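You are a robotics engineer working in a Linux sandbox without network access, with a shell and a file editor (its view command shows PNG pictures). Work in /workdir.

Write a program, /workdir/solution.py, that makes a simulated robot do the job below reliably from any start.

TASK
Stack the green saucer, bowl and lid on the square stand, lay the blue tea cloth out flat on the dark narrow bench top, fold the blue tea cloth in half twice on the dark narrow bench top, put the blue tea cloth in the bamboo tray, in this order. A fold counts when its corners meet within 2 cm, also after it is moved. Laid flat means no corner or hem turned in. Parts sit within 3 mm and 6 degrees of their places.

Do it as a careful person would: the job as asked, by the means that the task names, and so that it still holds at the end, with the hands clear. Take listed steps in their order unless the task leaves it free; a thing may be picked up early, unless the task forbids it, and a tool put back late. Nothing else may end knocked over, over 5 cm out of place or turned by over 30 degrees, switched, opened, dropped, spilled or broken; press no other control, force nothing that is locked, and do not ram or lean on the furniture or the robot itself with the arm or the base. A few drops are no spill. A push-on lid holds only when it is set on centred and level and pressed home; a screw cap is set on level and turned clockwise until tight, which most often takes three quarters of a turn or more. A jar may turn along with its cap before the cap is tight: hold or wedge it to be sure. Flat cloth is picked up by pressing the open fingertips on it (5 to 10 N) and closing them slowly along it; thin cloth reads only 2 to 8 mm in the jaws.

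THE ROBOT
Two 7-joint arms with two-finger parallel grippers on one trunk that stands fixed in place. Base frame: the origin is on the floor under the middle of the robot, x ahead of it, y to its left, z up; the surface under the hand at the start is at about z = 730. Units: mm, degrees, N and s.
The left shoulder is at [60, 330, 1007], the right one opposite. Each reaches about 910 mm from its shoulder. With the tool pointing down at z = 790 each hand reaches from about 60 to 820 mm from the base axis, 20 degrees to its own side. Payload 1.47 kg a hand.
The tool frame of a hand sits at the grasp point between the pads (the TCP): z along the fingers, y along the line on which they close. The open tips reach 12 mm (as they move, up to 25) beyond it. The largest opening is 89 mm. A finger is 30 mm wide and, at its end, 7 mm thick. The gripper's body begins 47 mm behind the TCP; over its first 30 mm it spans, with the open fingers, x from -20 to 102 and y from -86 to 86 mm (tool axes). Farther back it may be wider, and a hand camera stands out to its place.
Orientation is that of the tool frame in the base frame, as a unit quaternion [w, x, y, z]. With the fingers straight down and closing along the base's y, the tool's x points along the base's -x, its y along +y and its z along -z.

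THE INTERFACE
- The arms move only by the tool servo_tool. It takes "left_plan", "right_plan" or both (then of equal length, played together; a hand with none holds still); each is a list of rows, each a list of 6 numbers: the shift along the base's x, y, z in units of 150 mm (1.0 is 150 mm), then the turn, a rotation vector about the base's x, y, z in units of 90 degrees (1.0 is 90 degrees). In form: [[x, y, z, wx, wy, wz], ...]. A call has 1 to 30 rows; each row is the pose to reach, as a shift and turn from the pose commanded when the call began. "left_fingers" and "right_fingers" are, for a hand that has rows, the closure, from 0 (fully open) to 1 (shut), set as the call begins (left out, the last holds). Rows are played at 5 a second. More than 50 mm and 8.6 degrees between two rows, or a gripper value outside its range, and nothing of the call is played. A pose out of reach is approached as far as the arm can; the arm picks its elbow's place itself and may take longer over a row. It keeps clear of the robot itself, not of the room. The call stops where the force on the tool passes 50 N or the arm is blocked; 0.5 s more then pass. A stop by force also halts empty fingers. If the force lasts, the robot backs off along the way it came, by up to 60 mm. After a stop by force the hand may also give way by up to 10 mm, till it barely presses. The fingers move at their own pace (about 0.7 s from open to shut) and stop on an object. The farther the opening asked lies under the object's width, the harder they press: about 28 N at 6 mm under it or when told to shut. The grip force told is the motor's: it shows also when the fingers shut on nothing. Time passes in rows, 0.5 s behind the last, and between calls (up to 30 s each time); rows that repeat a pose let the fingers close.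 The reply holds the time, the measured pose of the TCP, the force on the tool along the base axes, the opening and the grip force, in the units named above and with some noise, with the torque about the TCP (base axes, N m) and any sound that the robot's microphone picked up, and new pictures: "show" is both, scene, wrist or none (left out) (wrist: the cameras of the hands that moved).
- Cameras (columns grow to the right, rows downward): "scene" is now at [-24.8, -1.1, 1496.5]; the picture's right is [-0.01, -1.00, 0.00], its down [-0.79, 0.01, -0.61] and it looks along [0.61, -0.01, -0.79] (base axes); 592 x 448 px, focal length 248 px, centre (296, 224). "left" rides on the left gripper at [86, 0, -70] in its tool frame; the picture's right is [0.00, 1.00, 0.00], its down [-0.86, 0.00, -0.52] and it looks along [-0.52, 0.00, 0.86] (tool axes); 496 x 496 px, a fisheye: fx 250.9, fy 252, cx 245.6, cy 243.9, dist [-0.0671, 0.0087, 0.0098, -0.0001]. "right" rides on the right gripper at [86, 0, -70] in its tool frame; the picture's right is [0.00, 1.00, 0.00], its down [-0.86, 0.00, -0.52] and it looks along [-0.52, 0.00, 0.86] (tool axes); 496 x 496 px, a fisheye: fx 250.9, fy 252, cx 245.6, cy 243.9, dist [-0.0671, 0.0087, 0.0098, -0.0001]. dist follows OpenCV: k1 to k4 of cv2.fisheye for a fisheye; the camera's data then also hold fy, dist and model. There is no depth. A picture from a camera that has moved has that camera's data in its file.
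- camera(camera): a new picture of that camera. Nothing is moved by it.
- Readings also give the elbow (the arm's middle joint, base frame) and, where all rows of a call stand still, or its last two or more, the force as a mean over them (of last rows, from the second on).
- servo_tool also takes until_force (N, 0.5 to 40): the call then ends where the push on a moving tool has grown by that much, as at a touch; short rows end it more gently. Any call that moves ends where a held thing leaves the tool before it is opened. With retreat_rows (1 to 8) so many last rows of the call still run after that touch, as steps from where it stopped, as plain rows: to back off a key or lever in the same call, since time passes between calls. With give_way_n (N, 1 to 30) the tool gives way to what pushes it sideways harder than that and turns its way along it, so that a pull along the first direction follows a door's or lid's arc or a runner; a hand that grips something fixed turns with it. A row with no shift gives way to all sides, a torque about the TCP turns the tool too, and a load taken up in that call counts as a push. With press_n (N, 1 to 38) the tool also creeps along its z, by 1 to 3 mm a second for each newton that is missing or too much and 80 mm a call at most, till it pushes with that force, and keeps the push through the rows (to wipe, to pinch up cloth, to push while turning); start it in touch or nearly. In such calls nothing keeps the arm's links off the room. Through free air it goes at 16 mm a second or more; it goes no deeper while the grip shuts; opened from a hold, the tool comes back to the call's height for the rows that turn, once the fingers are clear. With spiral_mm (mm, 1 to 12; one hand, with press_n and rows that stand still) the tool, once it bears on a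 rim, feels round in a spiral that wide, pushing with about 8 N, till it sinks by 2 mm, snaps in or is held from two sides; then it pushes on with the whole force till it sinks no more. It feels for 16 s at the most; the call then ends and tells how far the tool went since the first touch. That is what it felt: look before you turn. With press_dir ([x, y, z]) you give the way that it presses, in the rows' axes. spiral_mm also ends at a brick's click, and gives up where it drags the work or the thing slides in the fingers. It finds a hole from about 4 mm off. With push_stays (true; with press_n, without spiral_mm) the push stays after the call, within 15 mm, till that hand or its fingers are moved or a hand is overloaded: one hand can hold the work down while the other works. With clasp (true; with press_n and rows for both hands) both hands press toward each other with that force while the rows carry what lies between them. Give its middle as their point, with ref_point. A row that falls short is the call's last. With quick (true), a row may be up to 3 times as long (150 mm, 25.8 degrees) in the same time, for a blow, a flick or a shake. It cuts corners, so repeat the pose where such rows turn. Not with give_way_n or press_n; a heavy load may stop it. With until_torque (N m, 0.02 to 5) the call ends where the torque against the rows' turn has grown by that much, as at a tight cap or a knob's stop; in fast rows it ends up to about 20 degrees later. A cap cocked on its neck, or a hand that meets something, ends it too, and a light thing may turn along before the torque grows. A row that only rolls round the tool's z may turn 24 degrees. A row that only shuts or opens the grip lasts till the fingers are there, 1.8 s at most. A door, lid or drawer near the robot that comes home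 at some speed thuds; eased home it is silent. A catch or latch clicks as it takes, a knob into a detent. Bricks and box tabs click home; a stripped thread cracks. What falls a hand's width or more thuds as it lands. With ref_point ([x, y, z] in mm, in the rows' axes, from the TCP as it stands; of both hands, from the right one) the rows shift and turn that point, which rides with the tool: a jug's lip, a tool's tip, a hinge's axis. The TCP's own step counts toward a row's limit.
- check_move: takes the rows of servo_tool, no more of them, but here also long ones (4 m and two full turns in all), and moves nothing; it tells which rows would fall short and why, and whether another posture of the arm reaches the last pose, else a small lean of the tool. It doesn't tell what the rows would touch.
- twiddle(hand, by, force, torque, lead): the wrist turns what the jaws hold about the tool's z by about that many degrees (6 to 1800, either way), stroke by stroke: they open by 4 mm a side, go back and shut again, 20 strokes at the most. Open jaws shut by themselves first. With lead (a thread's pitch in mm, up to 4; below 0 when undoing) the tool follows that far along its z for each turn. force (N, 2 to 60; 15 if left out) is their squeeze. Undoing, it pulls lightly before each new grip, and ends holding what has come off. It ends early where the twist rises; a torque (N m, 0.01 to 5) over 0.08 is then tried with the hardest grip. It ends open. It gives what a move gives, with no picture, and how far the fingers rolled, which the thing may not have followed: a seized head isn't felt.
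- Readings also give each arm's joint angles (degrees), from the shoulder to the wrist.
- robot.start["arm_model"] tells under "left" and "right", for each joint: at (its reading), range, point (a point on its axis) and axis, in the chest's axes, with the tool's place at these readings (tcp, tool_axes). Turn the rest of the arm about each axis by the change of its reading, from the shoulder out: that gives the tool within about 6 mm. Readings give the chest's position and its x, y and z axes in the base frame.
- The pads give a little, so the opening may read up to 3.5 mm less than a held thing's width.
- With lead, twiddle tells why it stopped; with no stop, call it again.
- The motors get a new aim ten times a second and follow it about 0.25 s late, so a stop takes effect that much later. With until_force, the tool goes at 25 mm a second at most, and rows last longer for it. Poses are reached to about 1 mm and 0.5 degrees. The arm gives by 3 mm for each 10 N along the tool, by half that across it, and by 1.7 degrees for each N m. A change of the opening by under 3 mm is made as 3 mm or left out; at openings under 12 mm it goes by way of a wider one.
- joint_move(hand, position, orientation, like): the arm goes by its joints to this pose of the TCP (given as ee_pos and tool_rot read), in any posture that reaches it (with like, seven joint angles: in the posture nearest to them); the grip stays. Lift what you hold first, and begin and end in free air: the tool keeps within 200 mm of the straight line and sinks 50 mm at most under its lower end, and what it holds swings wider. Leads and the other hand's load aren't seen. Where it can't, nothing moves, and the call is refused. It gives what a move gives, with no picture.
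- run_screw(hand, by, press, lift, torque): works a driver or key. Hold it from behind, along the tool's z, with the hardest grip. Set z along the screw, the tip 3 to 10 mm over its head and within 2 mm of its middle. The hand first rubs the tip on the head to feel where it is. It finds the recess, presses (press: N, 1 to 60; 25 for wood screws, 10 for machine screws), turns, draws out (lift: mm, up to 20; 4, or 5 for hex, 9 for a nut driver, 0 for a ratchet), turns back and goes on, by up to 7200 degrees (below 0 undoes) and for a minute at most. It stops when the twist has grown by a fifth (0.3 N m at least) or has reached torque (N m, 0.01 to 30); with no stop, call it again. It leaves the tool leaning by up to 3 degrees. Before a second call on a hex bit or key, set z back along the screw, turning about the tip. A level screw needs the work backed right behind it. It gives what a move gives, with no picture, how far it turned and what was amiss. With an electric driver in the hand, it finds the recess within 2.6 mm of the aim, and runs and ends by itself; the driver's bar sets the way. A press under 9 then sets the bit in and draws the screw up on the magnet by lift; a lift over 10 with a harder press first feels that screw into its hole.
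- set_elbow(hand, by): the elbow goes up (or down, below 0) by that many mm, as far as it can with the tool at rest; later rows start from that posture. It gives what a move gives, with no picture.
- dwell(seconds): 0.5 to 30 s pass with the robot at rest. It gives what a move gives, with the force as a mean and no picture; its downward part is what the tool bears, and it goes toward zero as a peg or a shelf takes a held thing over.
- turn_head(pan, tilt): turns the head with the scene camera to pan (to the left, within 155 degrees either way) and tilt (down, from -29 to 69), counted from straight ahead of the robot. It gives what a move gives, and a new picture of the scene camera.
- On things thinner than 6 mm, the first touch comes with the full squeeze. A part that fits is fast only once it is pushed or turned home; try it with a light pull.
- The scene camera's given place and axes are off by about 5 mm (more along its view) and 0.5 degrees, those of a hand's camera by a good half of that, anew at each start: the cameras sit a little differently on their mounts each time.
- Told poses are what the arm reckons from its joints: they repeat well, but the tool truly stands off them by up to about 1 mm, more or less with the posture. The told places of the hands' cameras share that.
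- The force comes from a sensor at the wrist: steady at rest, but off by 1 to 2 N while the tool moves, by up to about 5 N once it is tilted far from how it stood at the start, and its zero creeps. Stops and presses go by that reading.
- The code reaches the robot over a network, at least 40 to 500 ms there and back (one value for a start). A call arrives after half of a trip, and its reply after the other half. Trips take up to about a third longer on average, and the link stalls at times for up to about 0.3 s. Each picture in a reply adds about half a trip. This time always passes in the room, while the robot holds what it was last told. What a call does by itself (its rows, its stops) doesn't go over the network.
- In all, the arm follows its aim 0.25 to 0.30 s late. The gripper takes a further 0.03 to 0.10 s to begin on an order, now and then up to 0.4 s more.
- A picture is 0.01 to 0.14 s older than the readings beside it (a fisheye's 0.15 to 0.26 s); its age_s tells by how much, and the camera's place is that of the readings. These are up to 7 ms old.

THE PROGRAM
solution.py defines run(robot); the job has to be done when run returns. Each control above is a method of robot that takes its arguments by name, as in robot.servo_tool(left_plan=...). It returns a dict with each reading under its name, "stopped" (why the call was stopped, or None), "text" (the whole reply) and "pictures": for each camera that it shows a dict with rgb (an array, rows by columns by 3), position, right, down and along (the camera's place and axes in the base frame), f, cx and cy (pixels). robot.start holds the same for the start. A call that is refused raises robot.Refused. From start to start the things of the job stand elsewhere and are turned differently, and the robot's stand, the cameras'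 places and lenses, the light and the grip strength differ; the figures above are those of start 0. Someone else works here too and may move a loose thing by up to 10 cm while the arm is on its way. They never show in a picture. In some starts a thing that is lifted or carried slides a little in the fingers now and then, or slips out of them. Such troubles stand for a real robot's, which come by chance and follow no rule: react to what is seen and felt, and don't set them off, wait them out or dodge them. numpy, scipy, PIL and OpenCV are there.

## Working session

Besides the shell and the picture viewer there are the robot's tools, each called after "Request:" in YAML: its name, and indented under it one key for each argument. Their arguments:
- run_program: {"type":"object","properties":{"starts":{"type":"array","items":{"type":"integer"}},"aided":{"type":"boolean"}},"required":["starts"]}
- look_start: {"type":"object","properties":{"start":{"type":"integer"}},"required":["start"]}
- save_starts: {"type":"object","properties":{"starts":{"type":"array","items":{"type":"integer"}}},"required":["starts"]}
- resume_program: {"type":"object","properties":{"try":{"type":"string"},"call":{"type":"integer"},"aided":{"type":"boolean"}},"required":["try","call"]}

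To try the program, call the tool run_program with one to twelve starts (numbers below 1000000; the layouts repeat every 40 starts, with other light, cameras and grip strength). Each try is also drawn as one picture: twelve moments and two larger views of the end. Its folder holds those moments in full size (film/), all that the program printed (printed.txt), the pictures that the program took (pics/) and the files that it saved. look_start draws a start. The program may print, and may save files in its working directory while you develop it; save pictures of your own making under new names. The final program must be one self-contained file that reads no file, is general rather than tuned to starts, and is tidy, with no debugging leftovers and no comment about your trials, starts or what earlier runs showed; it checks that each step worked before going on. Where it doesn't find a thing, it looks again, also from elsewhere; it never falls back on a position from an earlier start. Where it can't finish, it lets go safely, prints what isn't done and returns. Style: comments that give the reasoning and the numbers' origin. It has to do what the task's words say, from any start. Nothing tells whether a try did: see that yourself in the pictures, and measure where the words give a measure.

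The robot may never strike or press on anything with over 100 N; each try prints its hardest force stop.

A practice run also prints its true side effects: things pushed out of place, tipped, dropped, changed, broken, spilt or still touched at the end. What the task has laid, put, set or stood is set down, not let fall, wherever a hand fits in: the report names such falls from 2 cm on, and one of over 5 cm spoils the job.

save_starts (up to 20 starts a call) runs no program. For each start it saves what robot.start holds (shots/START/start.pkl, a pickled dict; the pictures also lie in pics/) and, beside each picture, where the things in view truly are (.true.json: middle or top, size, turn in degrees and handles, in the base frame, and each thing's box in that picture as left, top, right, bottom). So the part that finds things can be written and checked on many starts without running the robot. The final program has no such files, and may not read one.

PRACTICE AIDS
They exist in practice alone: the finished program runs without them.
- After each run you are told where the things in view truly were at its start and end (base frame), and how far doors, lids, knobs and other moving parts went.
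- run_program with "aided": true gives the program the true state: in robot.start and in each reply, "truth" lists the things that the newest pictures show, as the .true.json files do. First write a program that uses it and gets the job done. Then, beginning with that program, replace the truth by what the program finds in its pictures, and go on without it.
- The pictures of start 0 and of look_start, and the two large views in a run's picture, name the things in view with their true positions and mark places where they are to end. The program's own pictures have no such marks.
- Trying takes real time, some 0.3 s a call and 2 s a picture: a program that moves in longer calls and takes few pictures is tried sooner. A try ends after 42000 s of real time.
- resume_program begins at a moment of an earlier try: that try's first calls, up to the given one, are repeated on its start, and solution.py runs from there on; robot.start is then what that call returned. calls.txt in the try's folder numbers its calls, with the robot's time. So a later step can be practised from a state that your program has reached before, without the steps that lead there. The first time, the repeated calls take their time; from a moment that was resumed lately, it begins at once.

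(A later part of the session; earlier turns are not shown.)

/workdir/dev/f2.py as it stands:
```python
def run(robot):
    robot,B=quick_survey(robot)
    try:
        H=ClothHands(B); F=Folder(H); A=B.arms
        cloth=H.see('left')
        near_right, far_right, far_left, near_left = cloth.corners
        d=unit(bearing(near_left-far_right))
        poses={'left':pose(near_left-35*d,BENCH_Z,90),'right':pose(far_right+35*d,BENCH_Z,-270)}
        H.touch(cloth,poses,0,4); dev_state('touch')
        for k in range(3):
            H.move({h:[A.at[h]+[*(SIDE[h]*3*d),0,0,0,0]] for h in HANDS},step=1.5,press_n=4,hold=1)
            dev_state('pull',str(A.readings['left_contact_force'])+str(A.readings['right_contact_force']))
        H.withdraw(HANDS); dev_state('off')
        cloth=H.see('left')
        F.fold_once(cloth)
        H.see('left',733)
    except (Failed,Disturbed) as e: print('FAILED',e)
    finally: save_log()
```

```bash
cd /workdir && cat src/i_fold.py; cat sm.py f2.py hv.py pv.py; ls runs | tail -30
```

```text
# ---------------------------------------------------------------- folding and putting away

def pad_pose(xy, z, gap, toward, lean, yaw):
    """The pose that has the edge of the lower pad at a place and height, the fingers leaning toward a bearing."""
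    reach, rise = gap / 2 * unit(lean) + short_by(gap) * unit(lean - 90)
    return pose(xy + reach * unit(toward), BENCH_Z + z + rise, toward + yaw, lean * unit(toward))


class Folder:
    """Folds the flat cloth twice and puts it in the tray.

    A pinched pleat shifts two layers against each other, so once the cloth is
    doubled, it is only slid whole or taken by its faces.
    """

    HAND = "right"      # for what one hand does: the tray is on its side
    NEAREST_END = 191.0  # x: the robot keeps a finger 183 mm out from its own stand, and the finger has to pass the end

    def __init__(self, hands):
        self.hands, self.bench, self.arms = hands, hands.bench, hands.arms
        self.to_turn = 0        # degrees by which the folded cloth has still to be turned

    def persist(self, cloth, z, act, can_act, done):
        """Act on the cloth and look at it again, till it is seen to be done."""
        for _ in range(9):
            try:
                act(cloth)
            except Disturbed as trouble:
                print(f"Folding the cloth: {trouble}; looking again.")
                dprint('  !!', trouble)  # DEV
                self.hands.let_go()
            cloth = self.hands.see(self.HAND, BENCH_Z + z)
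            if done(cloth):
                return cloth
            if not can_act(cloth):
                break
        raise Spoilt

    def first_fold(self, flat):
        return self.persist(flat, 2, self.halve, Cloth.is_flat, Cloth.is_halved)

    def second_fold(self, strip):
        return self.persist(strip, 3, self.quarter, Cloth.is_halved, Cloth.is_quartered)

    def store(self, packet):
        return self.persist(packet, 6, self.bring_to_tray, Cloth.is_packet, self.in_tray)

    def halve(self, cloth):
        """Lift the cloth by the middles of two sides, so that its own weight brings the halves together."""
        hands = self.hands
        near_right, far_right, far_left, near_left = cloth.corners
        ends = {"left": (near_left + far_left) / 2, "right": (near_right + far_right) / 2}
        across = bearing(ends["left"] - ends["right"])
        poses = {hand: within_reach(hand, pose(end - SIDE[hand] * 20 * unit(across), BENCH_Z, LAYING_YAW[hand] + across - 90))
                 for hand, end in ends.items()}
        span, lane = norm((poses["left"] - poses["right"])[:2]), np.mean(hands.lane())
        hands.pinch(poses, cloth)
        hands.move({hand: [raised(self.arms.at[hand], 100),
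                           within_reach(hand, pose((cloth.middle[0] - 30, lane + SIDE[hand] * (span / 2 - 1)),
                                                   BENCH_Z + HALF + 30, LAYING_YAW[hand]))] for hand in HANDS}, step=20, hold=1)
        dev_state('up')  # DEV
        hands.check_held(HANDS)
        # Draw the hanging halves over the front edge, and let go with the fingers trailing so that the fold lies down.
        hands.follow([(-10, 165, 0)], step=20, hold=2)
        hands.follow([(-10, 87, 0), (50, 53, 0), (110, 30, -17), (172, 13, -35)], step=20, hold=1)
        dev_state('drawn')  # DEV
        self.arms.stay(HANDS, 3, gap=27)
        hands.follow([(200, 48, -35), (170, 130, 0)], step=30)
        hands.expected = np.array([self.bench.edge + 115, lane])

    def shove(self, cloth, middle, to, by=0):
        """Bring a folded cloth's middle to a place under two pressing fingertips, square to the bench and turned so much."""
        lean = max((lean_to_reach(self.HAND, xy) for xy in (middle, to)), key=norm)
        self.hands.touch({self.HAND: pose(middle, BENCH_Z + 4, cloth.yaw - 270 - by, lean)}, 70, 5, cloth)
        self.to_turn = 0
        # The cloth lags behind the fingers by about a twentieth.
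        self.hands.slide({self.HAND: to - middle}, 5, {self.HAND: 1.05 * (by - cloth.yaw)})
        self.hands.expected = np.asarray(to)

    def overhang(self, cloth, length, wanted):
        """How far a folded cloth reaches over the front edge, if it lies as wanted. Else shoves it there and returns None."""
        edge = find_edge(cloth.view, self.bench.edge)
        x = max(edge - wanted, self.NEAREST_END) + length / 2
        middle = cloth.corners[1:3].mean(0) - length / 2 * unit(cloth.yaw)
        dprint('   over %.1f yaw %.1f' % (edge + length / 2 - middle[0], cloth.yaw))  # DEV
        right, left = self.hands.lane()
        if self.to_turn:
            self.shove(cloth, cloth.corners.mean(0), (x, (right + left) / 2 - 10), self.to_turn)
        elif abs(middle[0] - x) > 3 or abs(cloth.yaw) > 3.5:
            self.shove(cloth, middle, (x, np.clip(middle[1], right + 90, left - 120)))
        else:
            return edge + length / 2 - middle[0]
        return None

    def take_end(self, cloth, length, overhang, yaw):
        """Take the overhanging end by its faces. Returns the hand's pose as a function of the way from that end; and its lean."""
        hand, hands, arms, ahead, wide = self.HAND, self.hands, self.arms, cloth.yaw, 86
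        near = cloth.corners[1:3].mean(0) - length * unit(ahead)

        def at(along, z, lean, gap=0):
            return within_reach(hand, pad_pose(near + along * unit(ahead), z, gap, ahead, lean, yaw))

        if self.bench.travel(hand, at(-15, 60, 10, wide), z=820, gap=wide):
            raise Disturbed("the hand did not get to the front edge")
        # The lean brings one pad below the bench's top while the other is still above it. Near the robot's body
        # there is only room to lean less and to go less deep.
        for lean, below in ((28, -22), (23, -22), (20, -7)):
            slope, closing = np.tan(np.radians(lean)), 17 - lean / 2
            stops = [(-9 - 50 * slope, 60), (-9, 10), (-12 + (10 - below) * slope, below)]
            if arms.reaches({hand: [at(along - 5, z, lean + 1, wide) for along, z in stops] + [at(overhang, closing, lean + 1)]}):
                break
        over, *down = (at(along, z, lean, wide) for along, z in stops)
        hands.move({hand: [over]}, hold=1)
        if not cloth.shows_in(self.bench.picture(hand)):
            raise Disturbed("the cloth was moved")
        arms.go(hand, *down, step=8, hold=1)
        arms.go(hand, at(overhang + 2, below, lean, wide), step=3, until_force=3)
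        under = min((arms.measured(hand) - at(0, 0, lean, wide))[:2] @ unit(ahead) - 1, overhang)
        hands.move({hand: [at(along, z, lean, wide) for along, z in ((under, below), (under + 2, 2), (overhang + 8, closing))]},
                   step=6, hold=1)
        dev_state('up%.0f' % under, 'lean %d' % lean); self.bench.picture(hand)  # DEV
        # The jaws are quicker than the arm: closed in one go, the lower pad would push the end over.
        for gap in np.linspace(wide, 14, 6)[1:]:
            arms.go(hand, at(overhang + 8, closing, lean, gap), gap=gap, hold=1)
        arms.stay([hand], 2, gap=0)
        dev_state('shut')  # DEV
        hands.tighten([hand], 10)
        return at, lean

    def quarter(self, strip):
        """Lay the strip along x with its near end over the front edge; once it lies so, carry that end to the other."""
        hand, hands = self.HAND, self.hands
        self.to_turn = -90 * (strip.widths.mean() > strip.depths.mean())
        # 13 mm is enough for a pad to get under; at 25 mm the open end droops.
        overhang = self.overhang(strip, FULL, 13)
        if overhang is None:
            return
        at, lean = self.take_end(strip, FULL, overhang, -90)
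        # The end lies down 23 mm beyond the fingertips. A way down steeper than 45 degrees would roll the fold too far.
        last = FULL - 23
        hands.move({hand: [at(40, 55, 0.8 * lean), at(last - 70, 55, 0), at(last, 11, -10)]}, step=11, hold=1)
        dev_state('over', 'moved end %.1f lean %s' % (at(last, 0, 0)[0], self.arms.at[hand][4:]))  # DEV
        self.arms.stay([hand], 3, gap=40)
        hands.withdraw([hand])
        hands.expected = strip.corners[1:3].mean(0) - HALF / 2 * unit(strip.yaw)
        self.to_turn = -90      # that brings the first fold to the front

    def in_tray(self, packet):
        self.bench.locate_tray()
        dprint('   out of tray %.0f' % outside(packet.outline, self.bench.tray, TRAY_INSIDE).max())  # DEV
        return packet.is_quartered() and outside(packet.outline, self.bench.tray, TRAY_INSIDE).max() < 1

    def trailing(self, y, z, gap=0, lean=35):
        """The pose that holds the packet in line with the tray's middle, the fingers pointing back along the way in."""
        return within_reach(self.HAND, pad_pose(np.array([self.bench.tray.place[0], y]), z, gap, 90, lean, -270))

    def trail_in(self):
        """Brush the hanging packet onto the bench and draw it over the tray's rim. Returns the y at which the fingers end."""
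        rim, left = self.hands.lane()
        start, last = min(rim + 250, left - 45), self.bench.tray.place[1] - 45    # its middle trails 45 mm behind
        # It hangs down by 120 mm. If it meets the bench steeply, the hem of the foremost layer may be turned under.
        stops = [(start, 160), (start - 5, 128), (0.45 * rim + 0.55 * start, 95), (rim + 70, 55), (rim + 35, 40),
                 (rim - 30, 40), (rim - 90, 28), (last, 16)]
        self.hands.move({self.HAND: [self.trailing(y, z) for y, z in stops]}, step=12, hold=1)
        dev_state('in')  # DEV
        return last

    def bring_to_tray(self, packet):
        """Take the packet by its first fold and trail it into the tray.

        Held there, neither fold can roll, and the dragging draws all four layers straight."""
        hand, hands, bench = self.HAND, self.hands, self.bench
        if outside(packet.middle, bench.tray, TRAY_INSIDE) < 0:
            return self.shove(packet, packet.corners.mean(0), bench.tray.place[:2])
        overhang = self.overhang(packet, HALF, 20)
        if overhang is None:
            return
        at, lean = self.take_end(packet, HALF, overhang, -270)
        hands.move({hand: [at(50, 90, lean), at(100, 160, 10)]}, step=15)
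        dev_state('hang')  # DEV
        for _ in range(3):
            hands.check_held([hand])
            last = self.trail_in()
            if shows_tray(bench.picture(hand), bench.tray):
                break
            print("The tray is no longer where it was; looking for it.")
            dprint('  !! tray moved')  # DEV
            hands.move({hand: [self.trailing(last + 30, 70), self.trailing(last + 90, 170, lean=10)]}, step=15)
            bench.locate_tray()
        else:
            raise Disturbed("the tray keeps moving")
        hands.move({hand: [self.trailing(last, 16, 24)]}, gap=24, hold=2)
        hands.move({hand: [self.trailing(last - 30, 40, 24), self.trailing(last, 130, 24, lean=0)]}, step=15)
        hands.expected = bench.tray.place[:2]
# sm.py [run number]: one line a try
import sys,glob,re
n=sys.argv[1] if len(sys.argv)>1 else sorted(glob.glob('runs/*_start*'))[-1][5:8]
for d in sorted(glob.glob('runs/%s_start*'%n),key=lambda d:int(d.split('start')[1])):
    o=[]; last=''
    try: lines=open(d+'/dev.txt').read().split('\n')
    except FileNotFoundError: print(d,'no log'); continue
    on=False
    for l in lines:
        if l.startswith('STACKED'): on=True; m=re.search(r'#(\d+) edge (\d+) lane (\S+) (\S+)',l); o.append('#%s e%s w%d'%(m[1],m[2],float(m[4])-float(m[3])))
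        if not on: continue
        m=re.match(r' #(\d+) (\S+) +gap (\S+) (\S+)',l)
        if m:
            q=re.search(r'(PAIRS \d+ \d+|SPREAD \d+)',l); op=re.search(r'top(\d+) op([\d.]+)',l)
            if m[2].startswith('see'): o.append(q[1].replace('PAIRS ','P').replace('SPREAD ','S').replace(' ','/') if q else op[2][1:] if op and op[2][0]=='0' else '1.' if op else 'see')
            elif m[2]=='shut': o.append('g'+m[4])
            elif m[2]=='END': o.append('END#%s %s'%(m[1],l.split('stack')[-1] if 'stack' in l else l.split()[-1]))
        elif l.startswith('  take'): o.append('LAY')
        elif l.startswith('  fetch'): o.append('fetch')
        elif l.startswith('  pull'): o.append('pull')
        elif l.startswith('  shake'): o.append('shake')
        elif l.startswith('   pushed'): o.append(l.strip())
        elif l.startswith('   heights'): o.append('h%d'%max(map(float,re.findall(r'[\d.]+',l))))
        elif l.startswith('  !!'): o.append('<'+l[5:30]+'>')
    print(d[5:].replace('_start',':'),' '.join(o),'|',open(d+'/printed.txt').read().strip().split('\n')[-1][:40])
# f2.py run: fold 2 and the transfer, as signed offsets of the top half (u: away from the 2nd fold, v: sideways), z of the corners
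import sys,glob,re,numpy as np
def corners(l):
    m=re.findall(r'(-?\d+),(-?\d+),(-?\d+)',l); return np.array(m,float) if len(m)==4 else None
for d in sorted(sum((glob.glob('runs/%s_start*'%n) for n in sys.argv[1:]),[]),key=lambda d:int(d.split('start')[1])):
    L=open(d+'/dev.txt').read().split('\n'); o=[]; top=None; nl=0
    for l in L:
        if l.startswith('STACKED'): o.append('e%s %s'%(l.split()[3],l.split()[-1]))
        if l.startswith('  take'): nl+=1
        if l.startswith('  !!'): o.append('!'+l.split()[-1])
        m=re.match(r' #(\d+) (\S+)',l); C=corners(l)
        if not m or C is None: continue
        t=m[2]
        if top is None and re.match(r'up-?\d',t): top=np.argsort(C[:,0])[:2]; bot=np.argsort(C[:,0])[2:]; o.append('lays%d %s len%.0f'%(nl,t,C[bot,0].mean()-C[top,0].mean())); continue
        if top is None: continue
        if t=='taut': o.append(l.split('|')[1].split('f0')[1].split('far')[0] if 'f0' in l else ''); continue
        if t=='over': o.append(' '.join(l.split('moved')[1].split())+'\n     ' if 'moved' in l else ''); continue
        if 'SPREAD' not in l or t=='END': continue
        off=(C[top].mean(0)-C[bot].mean(0))
        o.append('%s%+.0f,%+.0f z%.0f(%s)'%('' if t=='see' else t[:3]+':',off[0],off[1],np.ptp(C[:,2]),l.split('SPREAD')[1].split()[0][:-2]))
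    print(d[9:].replace('start',''),' '.join(o))
# hv.py cols size run:call ... : raw close crops of cloth looks (call 0 = first look), true corners marked
import sys,pickle,cv2,numpy as np,glob
from mont import mont
exec(''.join(open(f).read() for f in sorted(glob.glob('src/[a-d]_*.py'))))
cols,size=map(int,sys.argv[1:3]); ims=[]
for a in sys.argv[3:]:
    r,s,*ns=a.split(':'); L=[l for l in pickle.load(open('runs/%s_start%s/log.pkl'%(r,s),'rb')) if 'see' in l]
    for l in ([L[int(n)] for n in ns] if ns else L):
        v=View(next(iter(l['pictures'].values()))); v.place=v.place+l['offset']
        t=l['truth'].get('blue tea cloth'); cl=find_cloth(v,l['truth']['dark narrow bench top']['top'][0]+222 if 'dark narrow bench top' in l['truth'] else v.place[0]+250)
        c=cl.middle; half=170; g=at_height(grid(c,half,2*half/size),731)[::-1,::-1]
        im=np.stack([v.sample(v.rgb[...,k],g) for k in(2,1,0)],-1).clip(0,255).astype(np.uint8).copy()
        px=lambda p:tuple(int(x) for x in ((c[1]+half-p[1])*size/2/half,(c[0]+half-p[0])*size/2/half))
        if t:
            for i,p in enumerate(np.array(t['own_corners'],float)):
                q=v.place+(p-v.place)*(731-v.place[2])/(p[2]-v.place[2]); cv2.circle(im,px(q),3,(0,0,255),-1); cv2.putText(im,'%d'%i+('^%d'%(p[2]-730) if p[2]>738 else ''),px(q),0,.4,(0,255,255),1)
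        for tip in cl.tips(): cv2.circle(im,px(tip.place),int(3+8*tip.likeness),(0,255,0) if tip.likeness>.6 else (255,255,0),1)
        cv2.putText(im,'%s:%s #%d'%(r,s,l['n']),(3,13),0,.45,(255,255,255),1); ims.append(cv2.resize(im,(size,size)))
cv2.imwrite('v/a.png',mont(ims,cols))
# pv.py run cols size call...: wrist pictures of these calls
import sys,pickle,cv2,numpy as np
from mont import mont
d=sys.argv[1]; cols,size=map(int,sys.argv[2:4]); ns=list(map(int,sys.argv[4:]))
L={l['n']:l for l in pickle.load(open('runs/%s/log.pkl'%d,'rb'))}
ims=[]
for n in ns:
    k=min(L,key=lambda k:abs(k-n)); im=np.array(next(iter(L[k]['pictures'].values()))['rgb'])[20:320,96:396,::-1]
    im=cv2.resize(im,(size,size),interpolation=cv2.INTER_CUBIC); cv2.putText(im,str(k),(4,16),0,.5,(0,255,255),1); ims.append(im)
cv2.imwrite('v/a.png',mont(ims,cols))
074_start95
074_start98
075_start27
076_start1
076_start10
076_start14
076_start17
076_start21
076_start28
076_start3
076_start35
076_start4
076_start5
076_start7
076_start8
077_start3
078_start3
079_start3
080_start0
080_start11
080_start12
080_start2
080_start27
080_start32
080_start35
080_start41
080_start43
080_start54
080_start6
080_start9
```

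```bash
cd /workdir && python3 sm.py 080; python3 f2.py 080; nproc; free -g
```

```text
080:0 #71 e399 w374 .33 fetch .33 pull .39 LAY .88 LAY .96 .98 1. h15 .99 1. h14 1. h12 P1/13 P2/13 g6.8 S52 S52 g2.4 S49 END#333  0.0/0 1.4/0 1.0/0 real 1662 | The job is done.
080:2 #73 e399 w314 .29 fetch .31 pull .52 LAY .96 .97 .99 h3 P3/4 P2/4 g4.0 S8 S8 g2.5 S8 END#261  1.4/0 1.0/0 1.0/0 real 1418 | The job is done.
080:6 #73 e397 w355 .25 fetch .36 pull .50 LAY .93 LAY .95 fetch .95 .97 1. 1. 1. LAY 1. 1. 1. LAY .98 1. 1. END#298  1.4/0 2.0/0 1.0/0 real 1276 | Not done: lay the cloth flat; fold the c
080:9 #71 e397 w305 .31 fetch .32 pull .43 LAY .95 .96 .99 .99 h6 P2/4 P2/5 g2.0 S9 S9 S9 g7.6 S10 END#290  1.0/0 1.0/0 0.0/0 real 1591 | The job is done.
080:11 #71 e400 w344 .30 fetch .33 pull .43 LAY .93 .93 .94 .98 .97 .97 .97 fetch .69 pull .80 LAY .97 .95 .99 .99 h8 P1/2 P1/2 P2/2 g2.0 S11 S10 g2.4 S14 END#404  1.4/0 1.0/0 0.0/0 real 2106 | The job is done.
080:12 #83 e396 w305 .31 fetch .32 pull .42 fetch .45 pull .67 LAY .98 .99 h8 P2/10 P2/9 g7.2 S13 S12 S12 g7.6 S16 S15 S15 S15 S15 S15 S15 <SPOILT> END#371  1.0/0 1.0/0 1.0/0 real 1675 | Not done: put the cloth in the tray.
080:27 #80 e499 w281 pushed [-2.  1.] 23 .30 fetch .33 pull .58 LAY <the fingers are empty> .61 LAY .92 .98 .98 1. h16 .86 fetch .72 fetch .61 pull .80 LAY .98 .98 h4 P2/3 P1/4 g8.0 S5 S4 S4 g6.4 S5 pushed [ 1. -0.] 23 END#419  0.0/0 1.0/0 2.0/0 real 2183 | The job is done.
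080:32 #74 e448 w197 pushed [-2. -2.] 88 .36 fetch .36 pull .55 LAY .98 1. h5 P1/3 P1/4 g3.6 S4 S4 S4 g2.3 S8 pushed [ 3. -2.] 89 END#282  1.4/0 1.0/0 1.0/0 real 1505 | The job is done.
080:35 #76 e248 w193 pushed [ 5. -2.] 68 .35 fetch .34 pull .45 LAY .91 LAY .98 h7 P3/6 P4/6 g2.3 S7 S6 S6 g2.3 S7 pushed [-3.  2.] 69 END#297  0.0/0 1.0/0 1.0/0 real 1719 | The job is done.
080:41 #71 e197 w307 .35 fetch .35 pull .50 LAY .97 .97 .98 h6 P3/9 P2/8 g4.1 S37 <SPOILT> END#202  1.0/0 2.0/0 1.4/0 real 738 | Not done: fold the cloth twice; put the 
080:43 #71 e199 w310 .32 fetch .35 pull .51 LAY .93 LAY .98 h10 P3/14 P2/14 g2.4 S22 S21 g4.4 S28 END#280  1.0/0 1.0/0 1.0/0 real 1563 | The job is done.
080:54 #71 e199 w316 .34 fetch .36 pull .50 LAY .94 LAY .97 h4 P6/7 P5/7 g2.0 S9 S9 g7.0 S30 S29 S28 S28 S28 END#329  0.0/0 1.0/0 0.0/0 real 1666 | The job is done.
0 e399 1.0/0 lays2 up12 len269 end 643.2 lean [-6.7 2.3]
      -17,-22 z13(52) -22,+17 z12(52) up1:-22,+17 z12(52) shu:-22,+18 z13(53) pin:-22,+18 z13(53) han:+20,+10 z44(53) tdA:-11,+2 z2(40) tdB:-16,-14 z7(43) tdA:-16,-12 z4(45) tdB:-18,-16 z3(46) tdA:-17,-14 z4(46) tdB:-18,-16 z4(47) tdA:-17,-14 z4(46) tdB:-18,-16 z2(47) in:-16,-22 z7(49) -16,-22 z7(49)
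2 e399 1.0/0 lays1 up13 len275 end 644.3 lean [-5. 3.6]
      +5,+2 z5(8) +1,-5 z5(8) up1:+1,-5 z5(8) shu:+1,-4 z5(8) pin:+0,-4 z5(7) han:+10,-2 z2(21) tdA:-2,+6 z5(9) tdB:-2,+5 z5(9) tdA:-3,+8 z5(12) tdB:-2,+6 z5(10) tdA:-3,+8 z5(13) tdB:-2,+6 z5(11) tdA:-3,+8 z5(13) tdB:-2,+6 z5(11) in:+0,+2 z5(8) -0,+3 z5(8)
6 e397 1.0/0
9 e397 0.0/0 lays1 up13 len272 end 643.3 lean [-9.3 0.8]
      +3,+1 z2(9) +1,-3 z3(9) +1,-2 z2(9) up1:+1,-2 z2(9) shu:+1,-2 z3(8) pin:+1,-2 z3(8) han:+8,+1 z2(18) tdA:+0,+12 z0(22) tdB:-2,+6 z1(12) tdA:-2,+18 z0(23) tdB:-2,+6 z1(12) tdA:+0,+6 z0(12) tdB:-2,+6 z1(12) tdA:-2,+20 z0(27) tdB:-2,+6 z1(12) in:+1,+0 z2(10) +1,+1 z2(10)
11 e400 0.0/0 lays2 up12 len272 end 644.6 lean [-7.3 1.7]
      -4,+2 z3(11) +2,+3 z3(10) up1:+2,+3 z3(10) shu:+2,+4 z3(10) pin:+3,+4 z3(10) han:+10,+4 z2(18) tdA:-6,+8 z3(20) tdB:-8,+7 z4(17) tdA:-7,+10 z3(21) tdB:-8,+8 z3(19) tdA:-6,+12 z3(23) tdB:-6,+8 z3(18) tdA:-6,+8 z3(19) tdB:-6,+7 z3(16) in:-5,+3 z4(14) -5,+3 z4(14)
12 e396 1.0/0 lays1 up14 len272 end 641.9 lean [-9.7 0.6]
      -2,-8 z9(13) -8,+2 z9(12) -8,+2 z9(12) up1:-8,+2 z9(12) shu:-10,+2 z9(13) pin:-9,+2 z9(13) han:+12,+0 z15(24) tdA:-2,+4 z5(22) tdB:-4,-10 z9(16) tdA:+0,+7 z5(29) tdB:-3,-10 z9(15) tdA:+2,+8 z5(29) tdB:-2,-8 z10(14) tdA:-2,-5 z8(11) tdB:-1,-8 z9(13) in:+0,-12 z9(17) +0,-12 z9(16) +0,-12 z9(15) -0,-12 z9(15) +0,-12 z9(15) +0,-12 z9(15) +0,-12 z9(15) +0,-11 z9(15) !SPOILT
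27 e499 2.0/0 !empty lays3 up10 len274 end 746.0 lean [9.6 9.5]
      +0,+2 z4(5) +2,+0 z4(4) +2,+0 z4(4) up1:+2,+0 z4(4) shu:+2,+0 z4(4) pin:+2,+1 z4(5) han:+22,-9 z5(29) tdA:+8,+5 z2(24) tdB:+6,+4 z3(22) tdA:+10,+4 z1(25) tdB:-1,+4 z2(9) tdA:+11,+4 z0(25) tdB:+2,+4 z2(12) tdA:+10,+4 z0(25) tdB:-1,+4 z1(9) in:-2,+1 z2(5) -2,+1 z2(5)
32 e448 1.0/0 lays1 up13 len274 end 692.2 lean [ 7.4 11.8]
      +0,+2 z3(4) +1,+0 z3(4) +2,-0 z3(4) up1:+1,-0 z3(4) shu:+2,+0 z3(5) pin:+2,+0 z3(5) han:+10,-0 z2(19) tdA:-6,+10 z0(17) tdB:-6,+8 z1(15) tdA:-6,+10 z0(17) tdB:-6,+8 z1(15) tdA:-6,+9 z0(16) tdB:-6,+8 z1(15) tdA:-6,+9 z0(16) tdB:-6,+8 z1(14) in:-3,+4 z2(8) -3,+4 z2(8)
35 e248 1.0/0 lays2 up11 len270 end 494.6 lean [-10. 0.6]
      +2,+0 z3(7) +0,-2 z3(6) +0,-2 z3(6) up1:+0,-1 z3(6) shu:+0,-1 z3(7) pin:+0,-1 z3(7) han:+22,-8 z2(28) tdA:+0,+8 z1(19) tdB:+0,+6 z0(17) tdA:+6,+16 z15(33) tdB:+5,+14 z2(34) tdA:+8,+22 z16(37) tdB:+6,+13 z2(33) tdA:+8,+22 z16(37) tdB:+7,+12 z3(33) in:-2,+0 z3(6) -2,+1 z4(7)
41 e197 1.4/0 lays1 up8 len272 end 447.0 lean [-10. 0.4]
      +29,-5 z11(37) !SPOILT
43 e199 1.0/0 lays2 up8 len270 end 447.9 lean [-10. 0.5]
      +14,-4 z16(22) -4,-14 z15(21) up7:-4,-16 z12(21) shu:-5,-16 z12(22) pin:-6,-16 z12(23) han:+18,-12 z18(39) tdA:+12,-4 z7(19) tdB:+12,-8 z7(24) tdA:+13,-5 z6(23) tdB:+14,-8 z7(26) tdA:+14,-6 z6(25) tdB:+14,-8 z7(27) tdA:+14,-6 z6(24) tdB:+14,-8 z7(27) in:+15,-7 z8(28) +16,-6 z8(28)
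54 e199 0.0/0 lays2 up7 len264 end 447.8 lean [-10. 0.6]
      -6,-0 z3(9) +0,+6 z2(9) up7:-1,+5 z2(8) shu:-6,+4 z2(10) pin:-6,+4 z2(9) han:+11,+1 z29(36) tdA:-3,-12 z2(21) tdB:-2,-15 z3(29) tdA:+0,-11 z2(27) tdB:+0,-17 z3(35) tdA:+1,-12 z2(29) tdB:+0,-17 z3(35) tdA:+0,-12 z3(29) tdB:+0,-16 z3(35) in:+0,-15 z3(33) +0,-14 z3(30) -1,-14 z3(29) -2,-14 z3(28) -2,-13 z3(28) -2,-13 z3(28)
2
               total        used        free      shared  buff/cache   available
Mem:               3           0           1           0           1           3
Swap:              0           0           0
```

```bash
cd /workdir && for s in 0 41 43 54; do echo == $s; sed -n '/heights/,$p' runs/080_start$s/dev.txt | cut -c1-210 | tail -32; done
```

```text
== 0
 #222 pinched gap 2.0 2.0 | 680,-122,2 440,-108,10 447,164,1 694,153,1 top14 op0.89 L 241 272 247 275 D 369 364 
 #223 up      gap 2.0 2.0 | 545,-109,48 519,-102,48 532,166,43 534,164,42 top182 op0.09 PAIRS 3 27 
 #225 drawn   gap 2.0 2.0 | 451,-109,1 450,-105,13 447,166,1 446,165,1 top23 op0.49 PAIRS 1 13 
 #231 see     gap 27.2 26.8 | 451,-109,1 450,-105,13 447,166,1 446,165,1 top13 op0.50 PAIRS 1 13 | d 140 142 w 283 281 dent 5.3
   over 94.4 yaw 0.1
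 #239 see     gap 27.2 69.6 | 391,86,0 396,87,12 665,79,1 664,81,1 top12 op0.52 PAIRS 2 13 | d 269 265 w 141 137 dent 4.0
   over 13.7 yaw -2.4
 #247 up12    gap 27.2 87.2 | 391,85,2 400,88,17 665,79,1 664,81,1 top17 op0.51 PAIRS 2 18 lean 28
 #254 shut    gap 27.2 6.8 | 390,86,4 395,88,12 665,79,1 664,81,1 top14 op0.51 PAIRS 2 10 
 #255 pinched gap 27.2 2.4 | 397,84,18 422,85,28 665,79,1 664,81,1 top29 op0.49 PAIRS 2 27 
 #256 over    gap 27.2 2.0 | 647,75,30 634,40,2 669,78,1 668,80,1 top30 op0.26 SPREAD 52.5 moved end 643.2 lean [-6.7  2.3]
 #261 see     gap 27.2 40.0 | 669,75,14 634,40,2 669,78,1 668,80,1 top14 op0.26 SPREAD 52.5 | d 146 144 w 146 141 dent 3.7
   over -130.9 yaw -3.4
 #272 see     gap 27.2 70.0 | 511,-54,13 477,-19,2 515,-54,1 517,-53,1 top14 op0.26 SPREAD 52.5 | d 127 115 w 142 143 dent 4.0
   out of tray 255
   over 18.9 yaw -2.6
 #283 up17    gap 27.2 87.6 | 511,-54,13 477,-19,2 515,-54,1 517,-53,1 top24 op0.25 SPREAD 52.5 lean 28
 #290 shut    gap 27.2 2.4 | 516,-51,14 480,-18,2 519,-53,1 521,-52,1 top27 op0.24 SPREAD 53.3 
 #291 pinched gap 27.2 2.4 | 515,-51,14 479,-18,2 518,-53,1 520,-52,1 top36 op0.23 SPREAD 53.3 
 #292 hang    gap 27.2 2.4 | 492,-46,52 482,-14,87 469,-40,45 466,-40,43 top187 op0.08 SPREAD 53.6 
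 #295 tdA     gap 27.2 2.4 | 656,-12,1 632,-45,3 660,-28,2 650,-33,1 top62 op0.23 SPREAD 40.9 
 #299 tdB     gap 27.2 2.4 | 658,-23,8 635,-58,4 663,-25,1 662,-29,1 top62 op0.22 SPREAD 43.4 
 #302 tdA     gap 27.2 2.4 | 658,-15,3 632,-50,5 664,-18,2 659,-22,1 top62 op0.22 SPREAD 45.4 
 #306 tdB     gap 27.2 2.4 | 659,-24,4 632,-60,4 664,-26,1 662,-25,1 top62 op0.23 SPREAD 46.8 
 #309 tdA     gap 27.2 2.4 | 658,-15,1 632,-50,5 664,-16,2 660,-20,1 top62 op0.22 SPREAD 46.8 
 #313 tdB     gap 27.2 2.4 | 658,-25,2 632,-61,5 664,-26,3 663,-29,1 top62 op0.23 SPREAD 47.5 
 #316 tdA     gap 27.2 2.4 | 658,-15,2 632,-49,5 664,-16,1 660,-20,1 top62 op0.23 SPREAD 46.1 
 #320 tdB     gap 27.2 2.4 | 658,-25,3 632,-61,4 664,-26,3 662,-28,2 top62 op0.22 SPREAD 47.4 
 #323 in      gap 27.2 2.4 | 660,-195,13 633,-228,7 663,-190,6 662,-188,6 top38 op0.25 SPREAD 49.4 
 #328 see     gap 27.2 23.6 | 659,-194,13 633,-228,7 663,-190,6 662,-188,6 top22 op0.27 SPREAD 49.4 | d 144 136 w 141 139 dent 5.1
   out of tray -13
 #333 END     gap 27.2 23.6 | 659,-194,13 633,-228,7 663,-190,6 662,-188,6 top22 op0.27 SPREAD 49.4 stack 0.0/0 1.4/0 1.0/0 real 1662
== 41
   heights [6. 0. 3. 4.]
 #159 pinched gap 2.4 2.0 | 238,-141,2 247,132,1 490,132,1 485,-146,1 top15 op0.90 L 273 243 278 247 D 372 366 
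 #160 up      gap 2.4 2.0 | 321,-144,46 341,126,50 347,134,47 334,-143,45 top184 op0.09 PAIRS 10 13 
 #162 drawn   gap 2.4 2.0 | 246,-146,3 248,126,2 247,135,1 247,-144,1 top23 op0.50 PAIRS 3 9 
 #168 see     gap 27.2 27.2 | 246,-146,3 248,126,2 247,135,1 246,-144,1 top8 op0.51 PAIRS 3 9 | d 142 142 w 283 275 dent 4.2
   over 95.0 yaw -0.8
 #176 see     gap 27.2 69.6 | 194,57,3 464,49,2 472,50,1 195,56,1 top8 op0.51 PAIRS 2 8 | d 276 269 w 142 139 dent 3.4
   over 11.0 yaw -2.0
   [184] right hand out of reach, approached as far as the arm can: row 8 (row 8: the arm would meet the robot's body; short by 9.0 mm and 0.0 degrees)
 #186 up8     gap 27.2 85.5 | 188,47,4 456,50,2 465,51,1 189,45,1 top26 op0.48 PAIRS 4 9 lean 20
 #193 shut    gap 27.2 4.1 | 188,44,13 452,49,2 461,51,1 190,39,-3 top28 op0.48 PAIRS 9 17 
 #194 pinched gap 27.2 3.6 | 188,45,24 450,49,2 459,50,1 188,38,8 top38 op0.47 PAIRS 9 17 
 #195 over    gap 27.2 3.6 | 436,44,29 453,51,2 460,51,1 425,39,16 top31 op0.24 SPREAD 39.9 moved end 447.0 lean [-10.    0.4]
 #200 see     gap 27.2 39.6 | 489,45,7 452,51,2 460,51,1 481,47,12 top21 op0.28 SPREAD 37.8 | d 154 153 w 145 141 dent 3.9
  !! SPOILT
 #202 END     gap 40.5 39.6 | 489,45,7 452,51,2 460,51,1 481,47,12 top21 op0.28 SPREAD 37.8 stack 1.0/0 2.0/0 1.4/0 real 738
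== 43
 #167 drawn   gap 2.0 2.4 | 249,-145,1 251,-135,11 249,136,1 249,133,1 top24 op0.49 PAIRS 3 14 
 #173 see     gap 27.2 27.2 | 249,-145,1 251,-135,11 248,136,1 249,133,1 top11 op0.50 PAIRS 3 14 | d 141 141 w 285 277 dent 5.6
   over 96.4 yaw -0.1
 #182 see     gap 27.2 70.4 | 194,59,1 204,56,11 472,47,1 470,47,1 top11 op0.51 PAIRS 2 14 | d 275 269 w 141 140 dent 2.8
   over 11.0 yaw -2.7
   [190] right hand out of reach, approached as far as the arm can: row 9 (row 9: the arm would meet the robot's body; short by 4.0 mm and 0.0 degrees)
 #192 up8     gap 27.2 86.4 | 192,51,8 208,55,22 471,47,2 469,47,1 top32 op0.49 PAIRS 2 22 lean 20
 #199 shut    gap 27.2 2.4 | 197,51,7 212,55,28 465,47,2 463,47,1 top33 op0.48 PAIRS 2 26 
 #200 pinched gap 27.2 2.4 | 193,48,15 213,55,38 463,48,2 461,48,1 top42 op0.48 PAIRS 2 31 
 #201 over    gap 27.2 2.4 | 435,43,18 469,41,25 463,48,2 461,48,1 top36 op0.25 SPREAD 34.8 moved end 447.9 lean [-10.    0.5]
 #206 see     gap 27.2 39.6 | 476,44,17 477,43,1 463,48,2 461,48,1 top17 op0.27 SPREAD 22.3 | d 147 149 w 145 141 dent 3.6
   over -137.0 yaw -3.4
 #217 see     gap 27.2 69.2 | 324,-87,16 323,-87,1 328,-73,2 328,-72,1 top17 op0.27 SPREAD 21.6 | d 138 126 w 148 146 dent 2.5
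   out of tray 227
   over 9.1 yaw -2.3
   [228] right hand out of reach, approached as far as the arm can: row 9 (row 9: the arm would meet the robot's body; short by 9.0 mm and 0.0 degrees)
 #230 up7     gap 27.2 86.0 | 318,-85,13 317,-84,1 321,-70,2 321,-68,1 top25 op0.25 SPREAD 21.0 lean 20
 #237 shut    gap 27.2 4.4 | 309,-86,13 311,-84,1 315,-70,1 315,-68,1 top30 op0.23 SPREAD 22.4 
 #238 pinched gap 27.2 4.4 | 307,-86,13 310,-84,1 314,-69,1 315,-68,1 top39 op0.22 SPREAD 23.1 
 #239 hang    gap 27.2 4.4 | 317,-79,64 299,-75,55 293,-69,52 286,-62,46 top181 op0.07 SPREAD 39.7 
 #242 tdA     gap 27.2 4.4 | 470,-30,8 470,-27,1 463,-27,1 453,-23,1 top57 op0.21 SPREAD 19.7 
 #246 tdB     gap 27.2 4.4 | 472,-43,8 471,-37,1 465,-36,1 453,-29,1 top57 op0.21 SPREAD 24.6 
 #249 tdA     gap 27.2 4.4 | 470,-30,7 469,-26,1 463,-26,1 450,-20,1 top58 op0.21 SPREAD 23.2 
 #253 tdB     gap 27.2 4.4 | 471,-43,8 470,-37,1 464,-36,1 450,-28,1 top57 op0.21 SPREAD 26.7 
 #256 tdA     gap 27.2 4.4 | 471,-31,7 470,-26,1 463,-26,1 449,-20,1 top58 op0.21 SPREAD 25.3 
 #260 tdB     gap 27.2 4.4 | 471,-43,8 470,-37,1 464,-36,1 449,-28,1 top57 op0.21 SPREAD 27.5 
 #263 tdA     gap 27.2 4.4 | 470,-31,7 470,-26,1 463,-26,1 449,-20,1 top57 op0.22 SPREAD 24.5 
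 #267 tdB     gap 27.2 4.4 | 471,-44,8 471,-38,1 464,-37,1 450,-28,1 top57 op0.21 SPREAD 27.3 
 #270 in      gap 27.2 4.4 | 469,-204,14 468,-199,6 461,-199,6 446,-190,6 top33 op0.24 SPREAD 28.1 
 #275 see     gap 27.2 24.4 | 470,-203,14 468,-198,6 461,-199,6 446,-190,6 top26 op0.26 SPREAD 28.4 | d 148 145 w 134 137 dent 7.0
   out of tray -11
 #280 END     gap 27.2 24.4 | 470,-203,14 468,-198,6 461,-199,6 446,-190,6 top26 op0.26 SPREAD 28.4 stack 1.0/0 1.0/0 1.0/0 real 1563
== 54
 #201 pinched gap 26.9 2.0 | 473,50,2 468,50,1 206,61,24 214,63,24 top30 op0.48 PAIRS 5 8 
 #202 over    gap 26.9 2.0 | 474,50,2 468,50,1 458,48,21 462,49,15 top22 op0.26 SPREAD 24.9 moved end 447.8 lean [-10.    0.6]
 #207 see     gap 26.9 40.2 | 474,50,2 468,50,1 466,49,4 465,50,3 top13 op0.26 SPREAD 9.1 | d 143 144 w 144 140 dent 4.5
   over -128.8 yaw -4.7
 #218 see     gap 26.9 69.8 | 324,-83,2 324,-77,1 323,-75,3 325,-74,3 top13 op0.26 SPREAD 9.1 | d 137 125 w 142 142 dent 3.6
   out of tray 230
   over 10.1 yaw -2.5
   [229] right hand out of reach, approached as far as the arm can: row 8 (row 8: the arm would meet the robot's body; short by 5.0 mm and 0.0 degrees)
 #231 up7     gap 26.9 86.2 | 322,-78,2 322,-73,1 320,-71,3 322,-70,3 top26 op0.23 SPREAD 8.1 lean 20
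 #238 shut    gap 26.9 7.0 | 320,-79,2 320,-73,1 312,-73,3 315,-72,3 top31 op0.22 SPREAD 10.0 
 #239 pinched gap 26.9 6.6 | 317,-78,2 317,-73,1 309,-73,3 312,-71,3 top41 op0.22 SPREAD 9.5 
 #240 hang    gap 26.9 6.6 | 301,-75,48 293,-64,41 311,-77,70 305,-60,56 top184 op0.08 SPREAD 36.5 
 #243 tdA     gap 26.9 4.3 | 473,-19,2 461,-18,1 471,-37,3 457,-23,3 top59 op0.22 SPREAD 21.6 
 #247 tdB     gap 26.9 4.3 | 474,-30,1 458,-23,1 472,-49,2 457,-34,4 top58 op0.22 SPREAD 29.5 
 #250 tdA     gap 26.9 4.3 | 474,-20,1 452,-18,1 471,-38,2 456,-22,3 top59 op0.22 SPREAD 27.6 
 #254 tdB     gap 26.9 4.3 | 474,-29,1 452,-20,1 471,-50,2 455,-33,4 top59 op0.22 SPREAD 35.5 
 #257 tdA     gap 26.9 4.3 | 474,-20,1 450,-16,1 471,-37,2 455,-22,3 top59 op0.22 SPREAD 29.7 
 #261 tdB     gap 26.9 4.3 | 474,-29,1 452,-20,1 471,-50,2 455,-33,4 top59 op0.22 SPREAD 35.5 
 #264 tdA     gap 26.9 4.3 | 473,-19,1 450,-15,1 470,-36,2 454,-22,4 top59 op0.22 SPREAD 29.0 
 #268 tdB     gap 26.9 4.3 | 474,-29,1 452,-21,1 472,-50,2 455,-33,4 top58 op0.22 SPREAD 35.2 
 #271 in      gap 26.9 4.7 | 469,-193,6 448,-183,6 467,-210,7 451,-196,9 top36 op0.24 SPREAD 33.0 
 #276 see     gap 26.9 23.8 | 469,-191,6 448,-182,6 466,-207,7 451,-194,9 top33 op0.26 SPREAD 30.8 | d 146 140 w 128 141 dent 10.2
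   out of tray -10
 #288 see     gap 26.9 69.8 | 472,-192,6 451,-182,6 467,-207,7 454,-194,9 top25 op0.26 SPREAD 29.7 | d 145 143 w 135 142 dent 10.1
   out of tray -14
 #300 see     gap 26.9 69.4 | 475,-192,6 455,-181,6 469,-206,7 457,-194,9 top25 op0.27 SPREAD 28.7 | d 146 142 w 136 144 dent 10.4
   out of tray -15
 #312 see     gap 26.9 69.4 | 475,-192,6 455,-181,6 469,-206,7 457,-193,9 top25 op0.27 SPREAD 28.7 | d 146 142 w 136 144 dent 10.2
   out of tray -15
 #324 see     gap 26.9 69.4 | 475,-192,6 455,-181,6 469,-206,8 457,-193,9 top25 op0.27 SPREAD 28.7 | d 146 142 w 136 144 dent 10.0
   out of tray -14
 #329 END     gap 26.9 69.4 | 475,-192,6 455,-181,6 469,-206,8 457,-193,9 top25 op0.27 SPREAD 28.7 stack 0.0/0 1.0/0 0.0/0 real 1666
```

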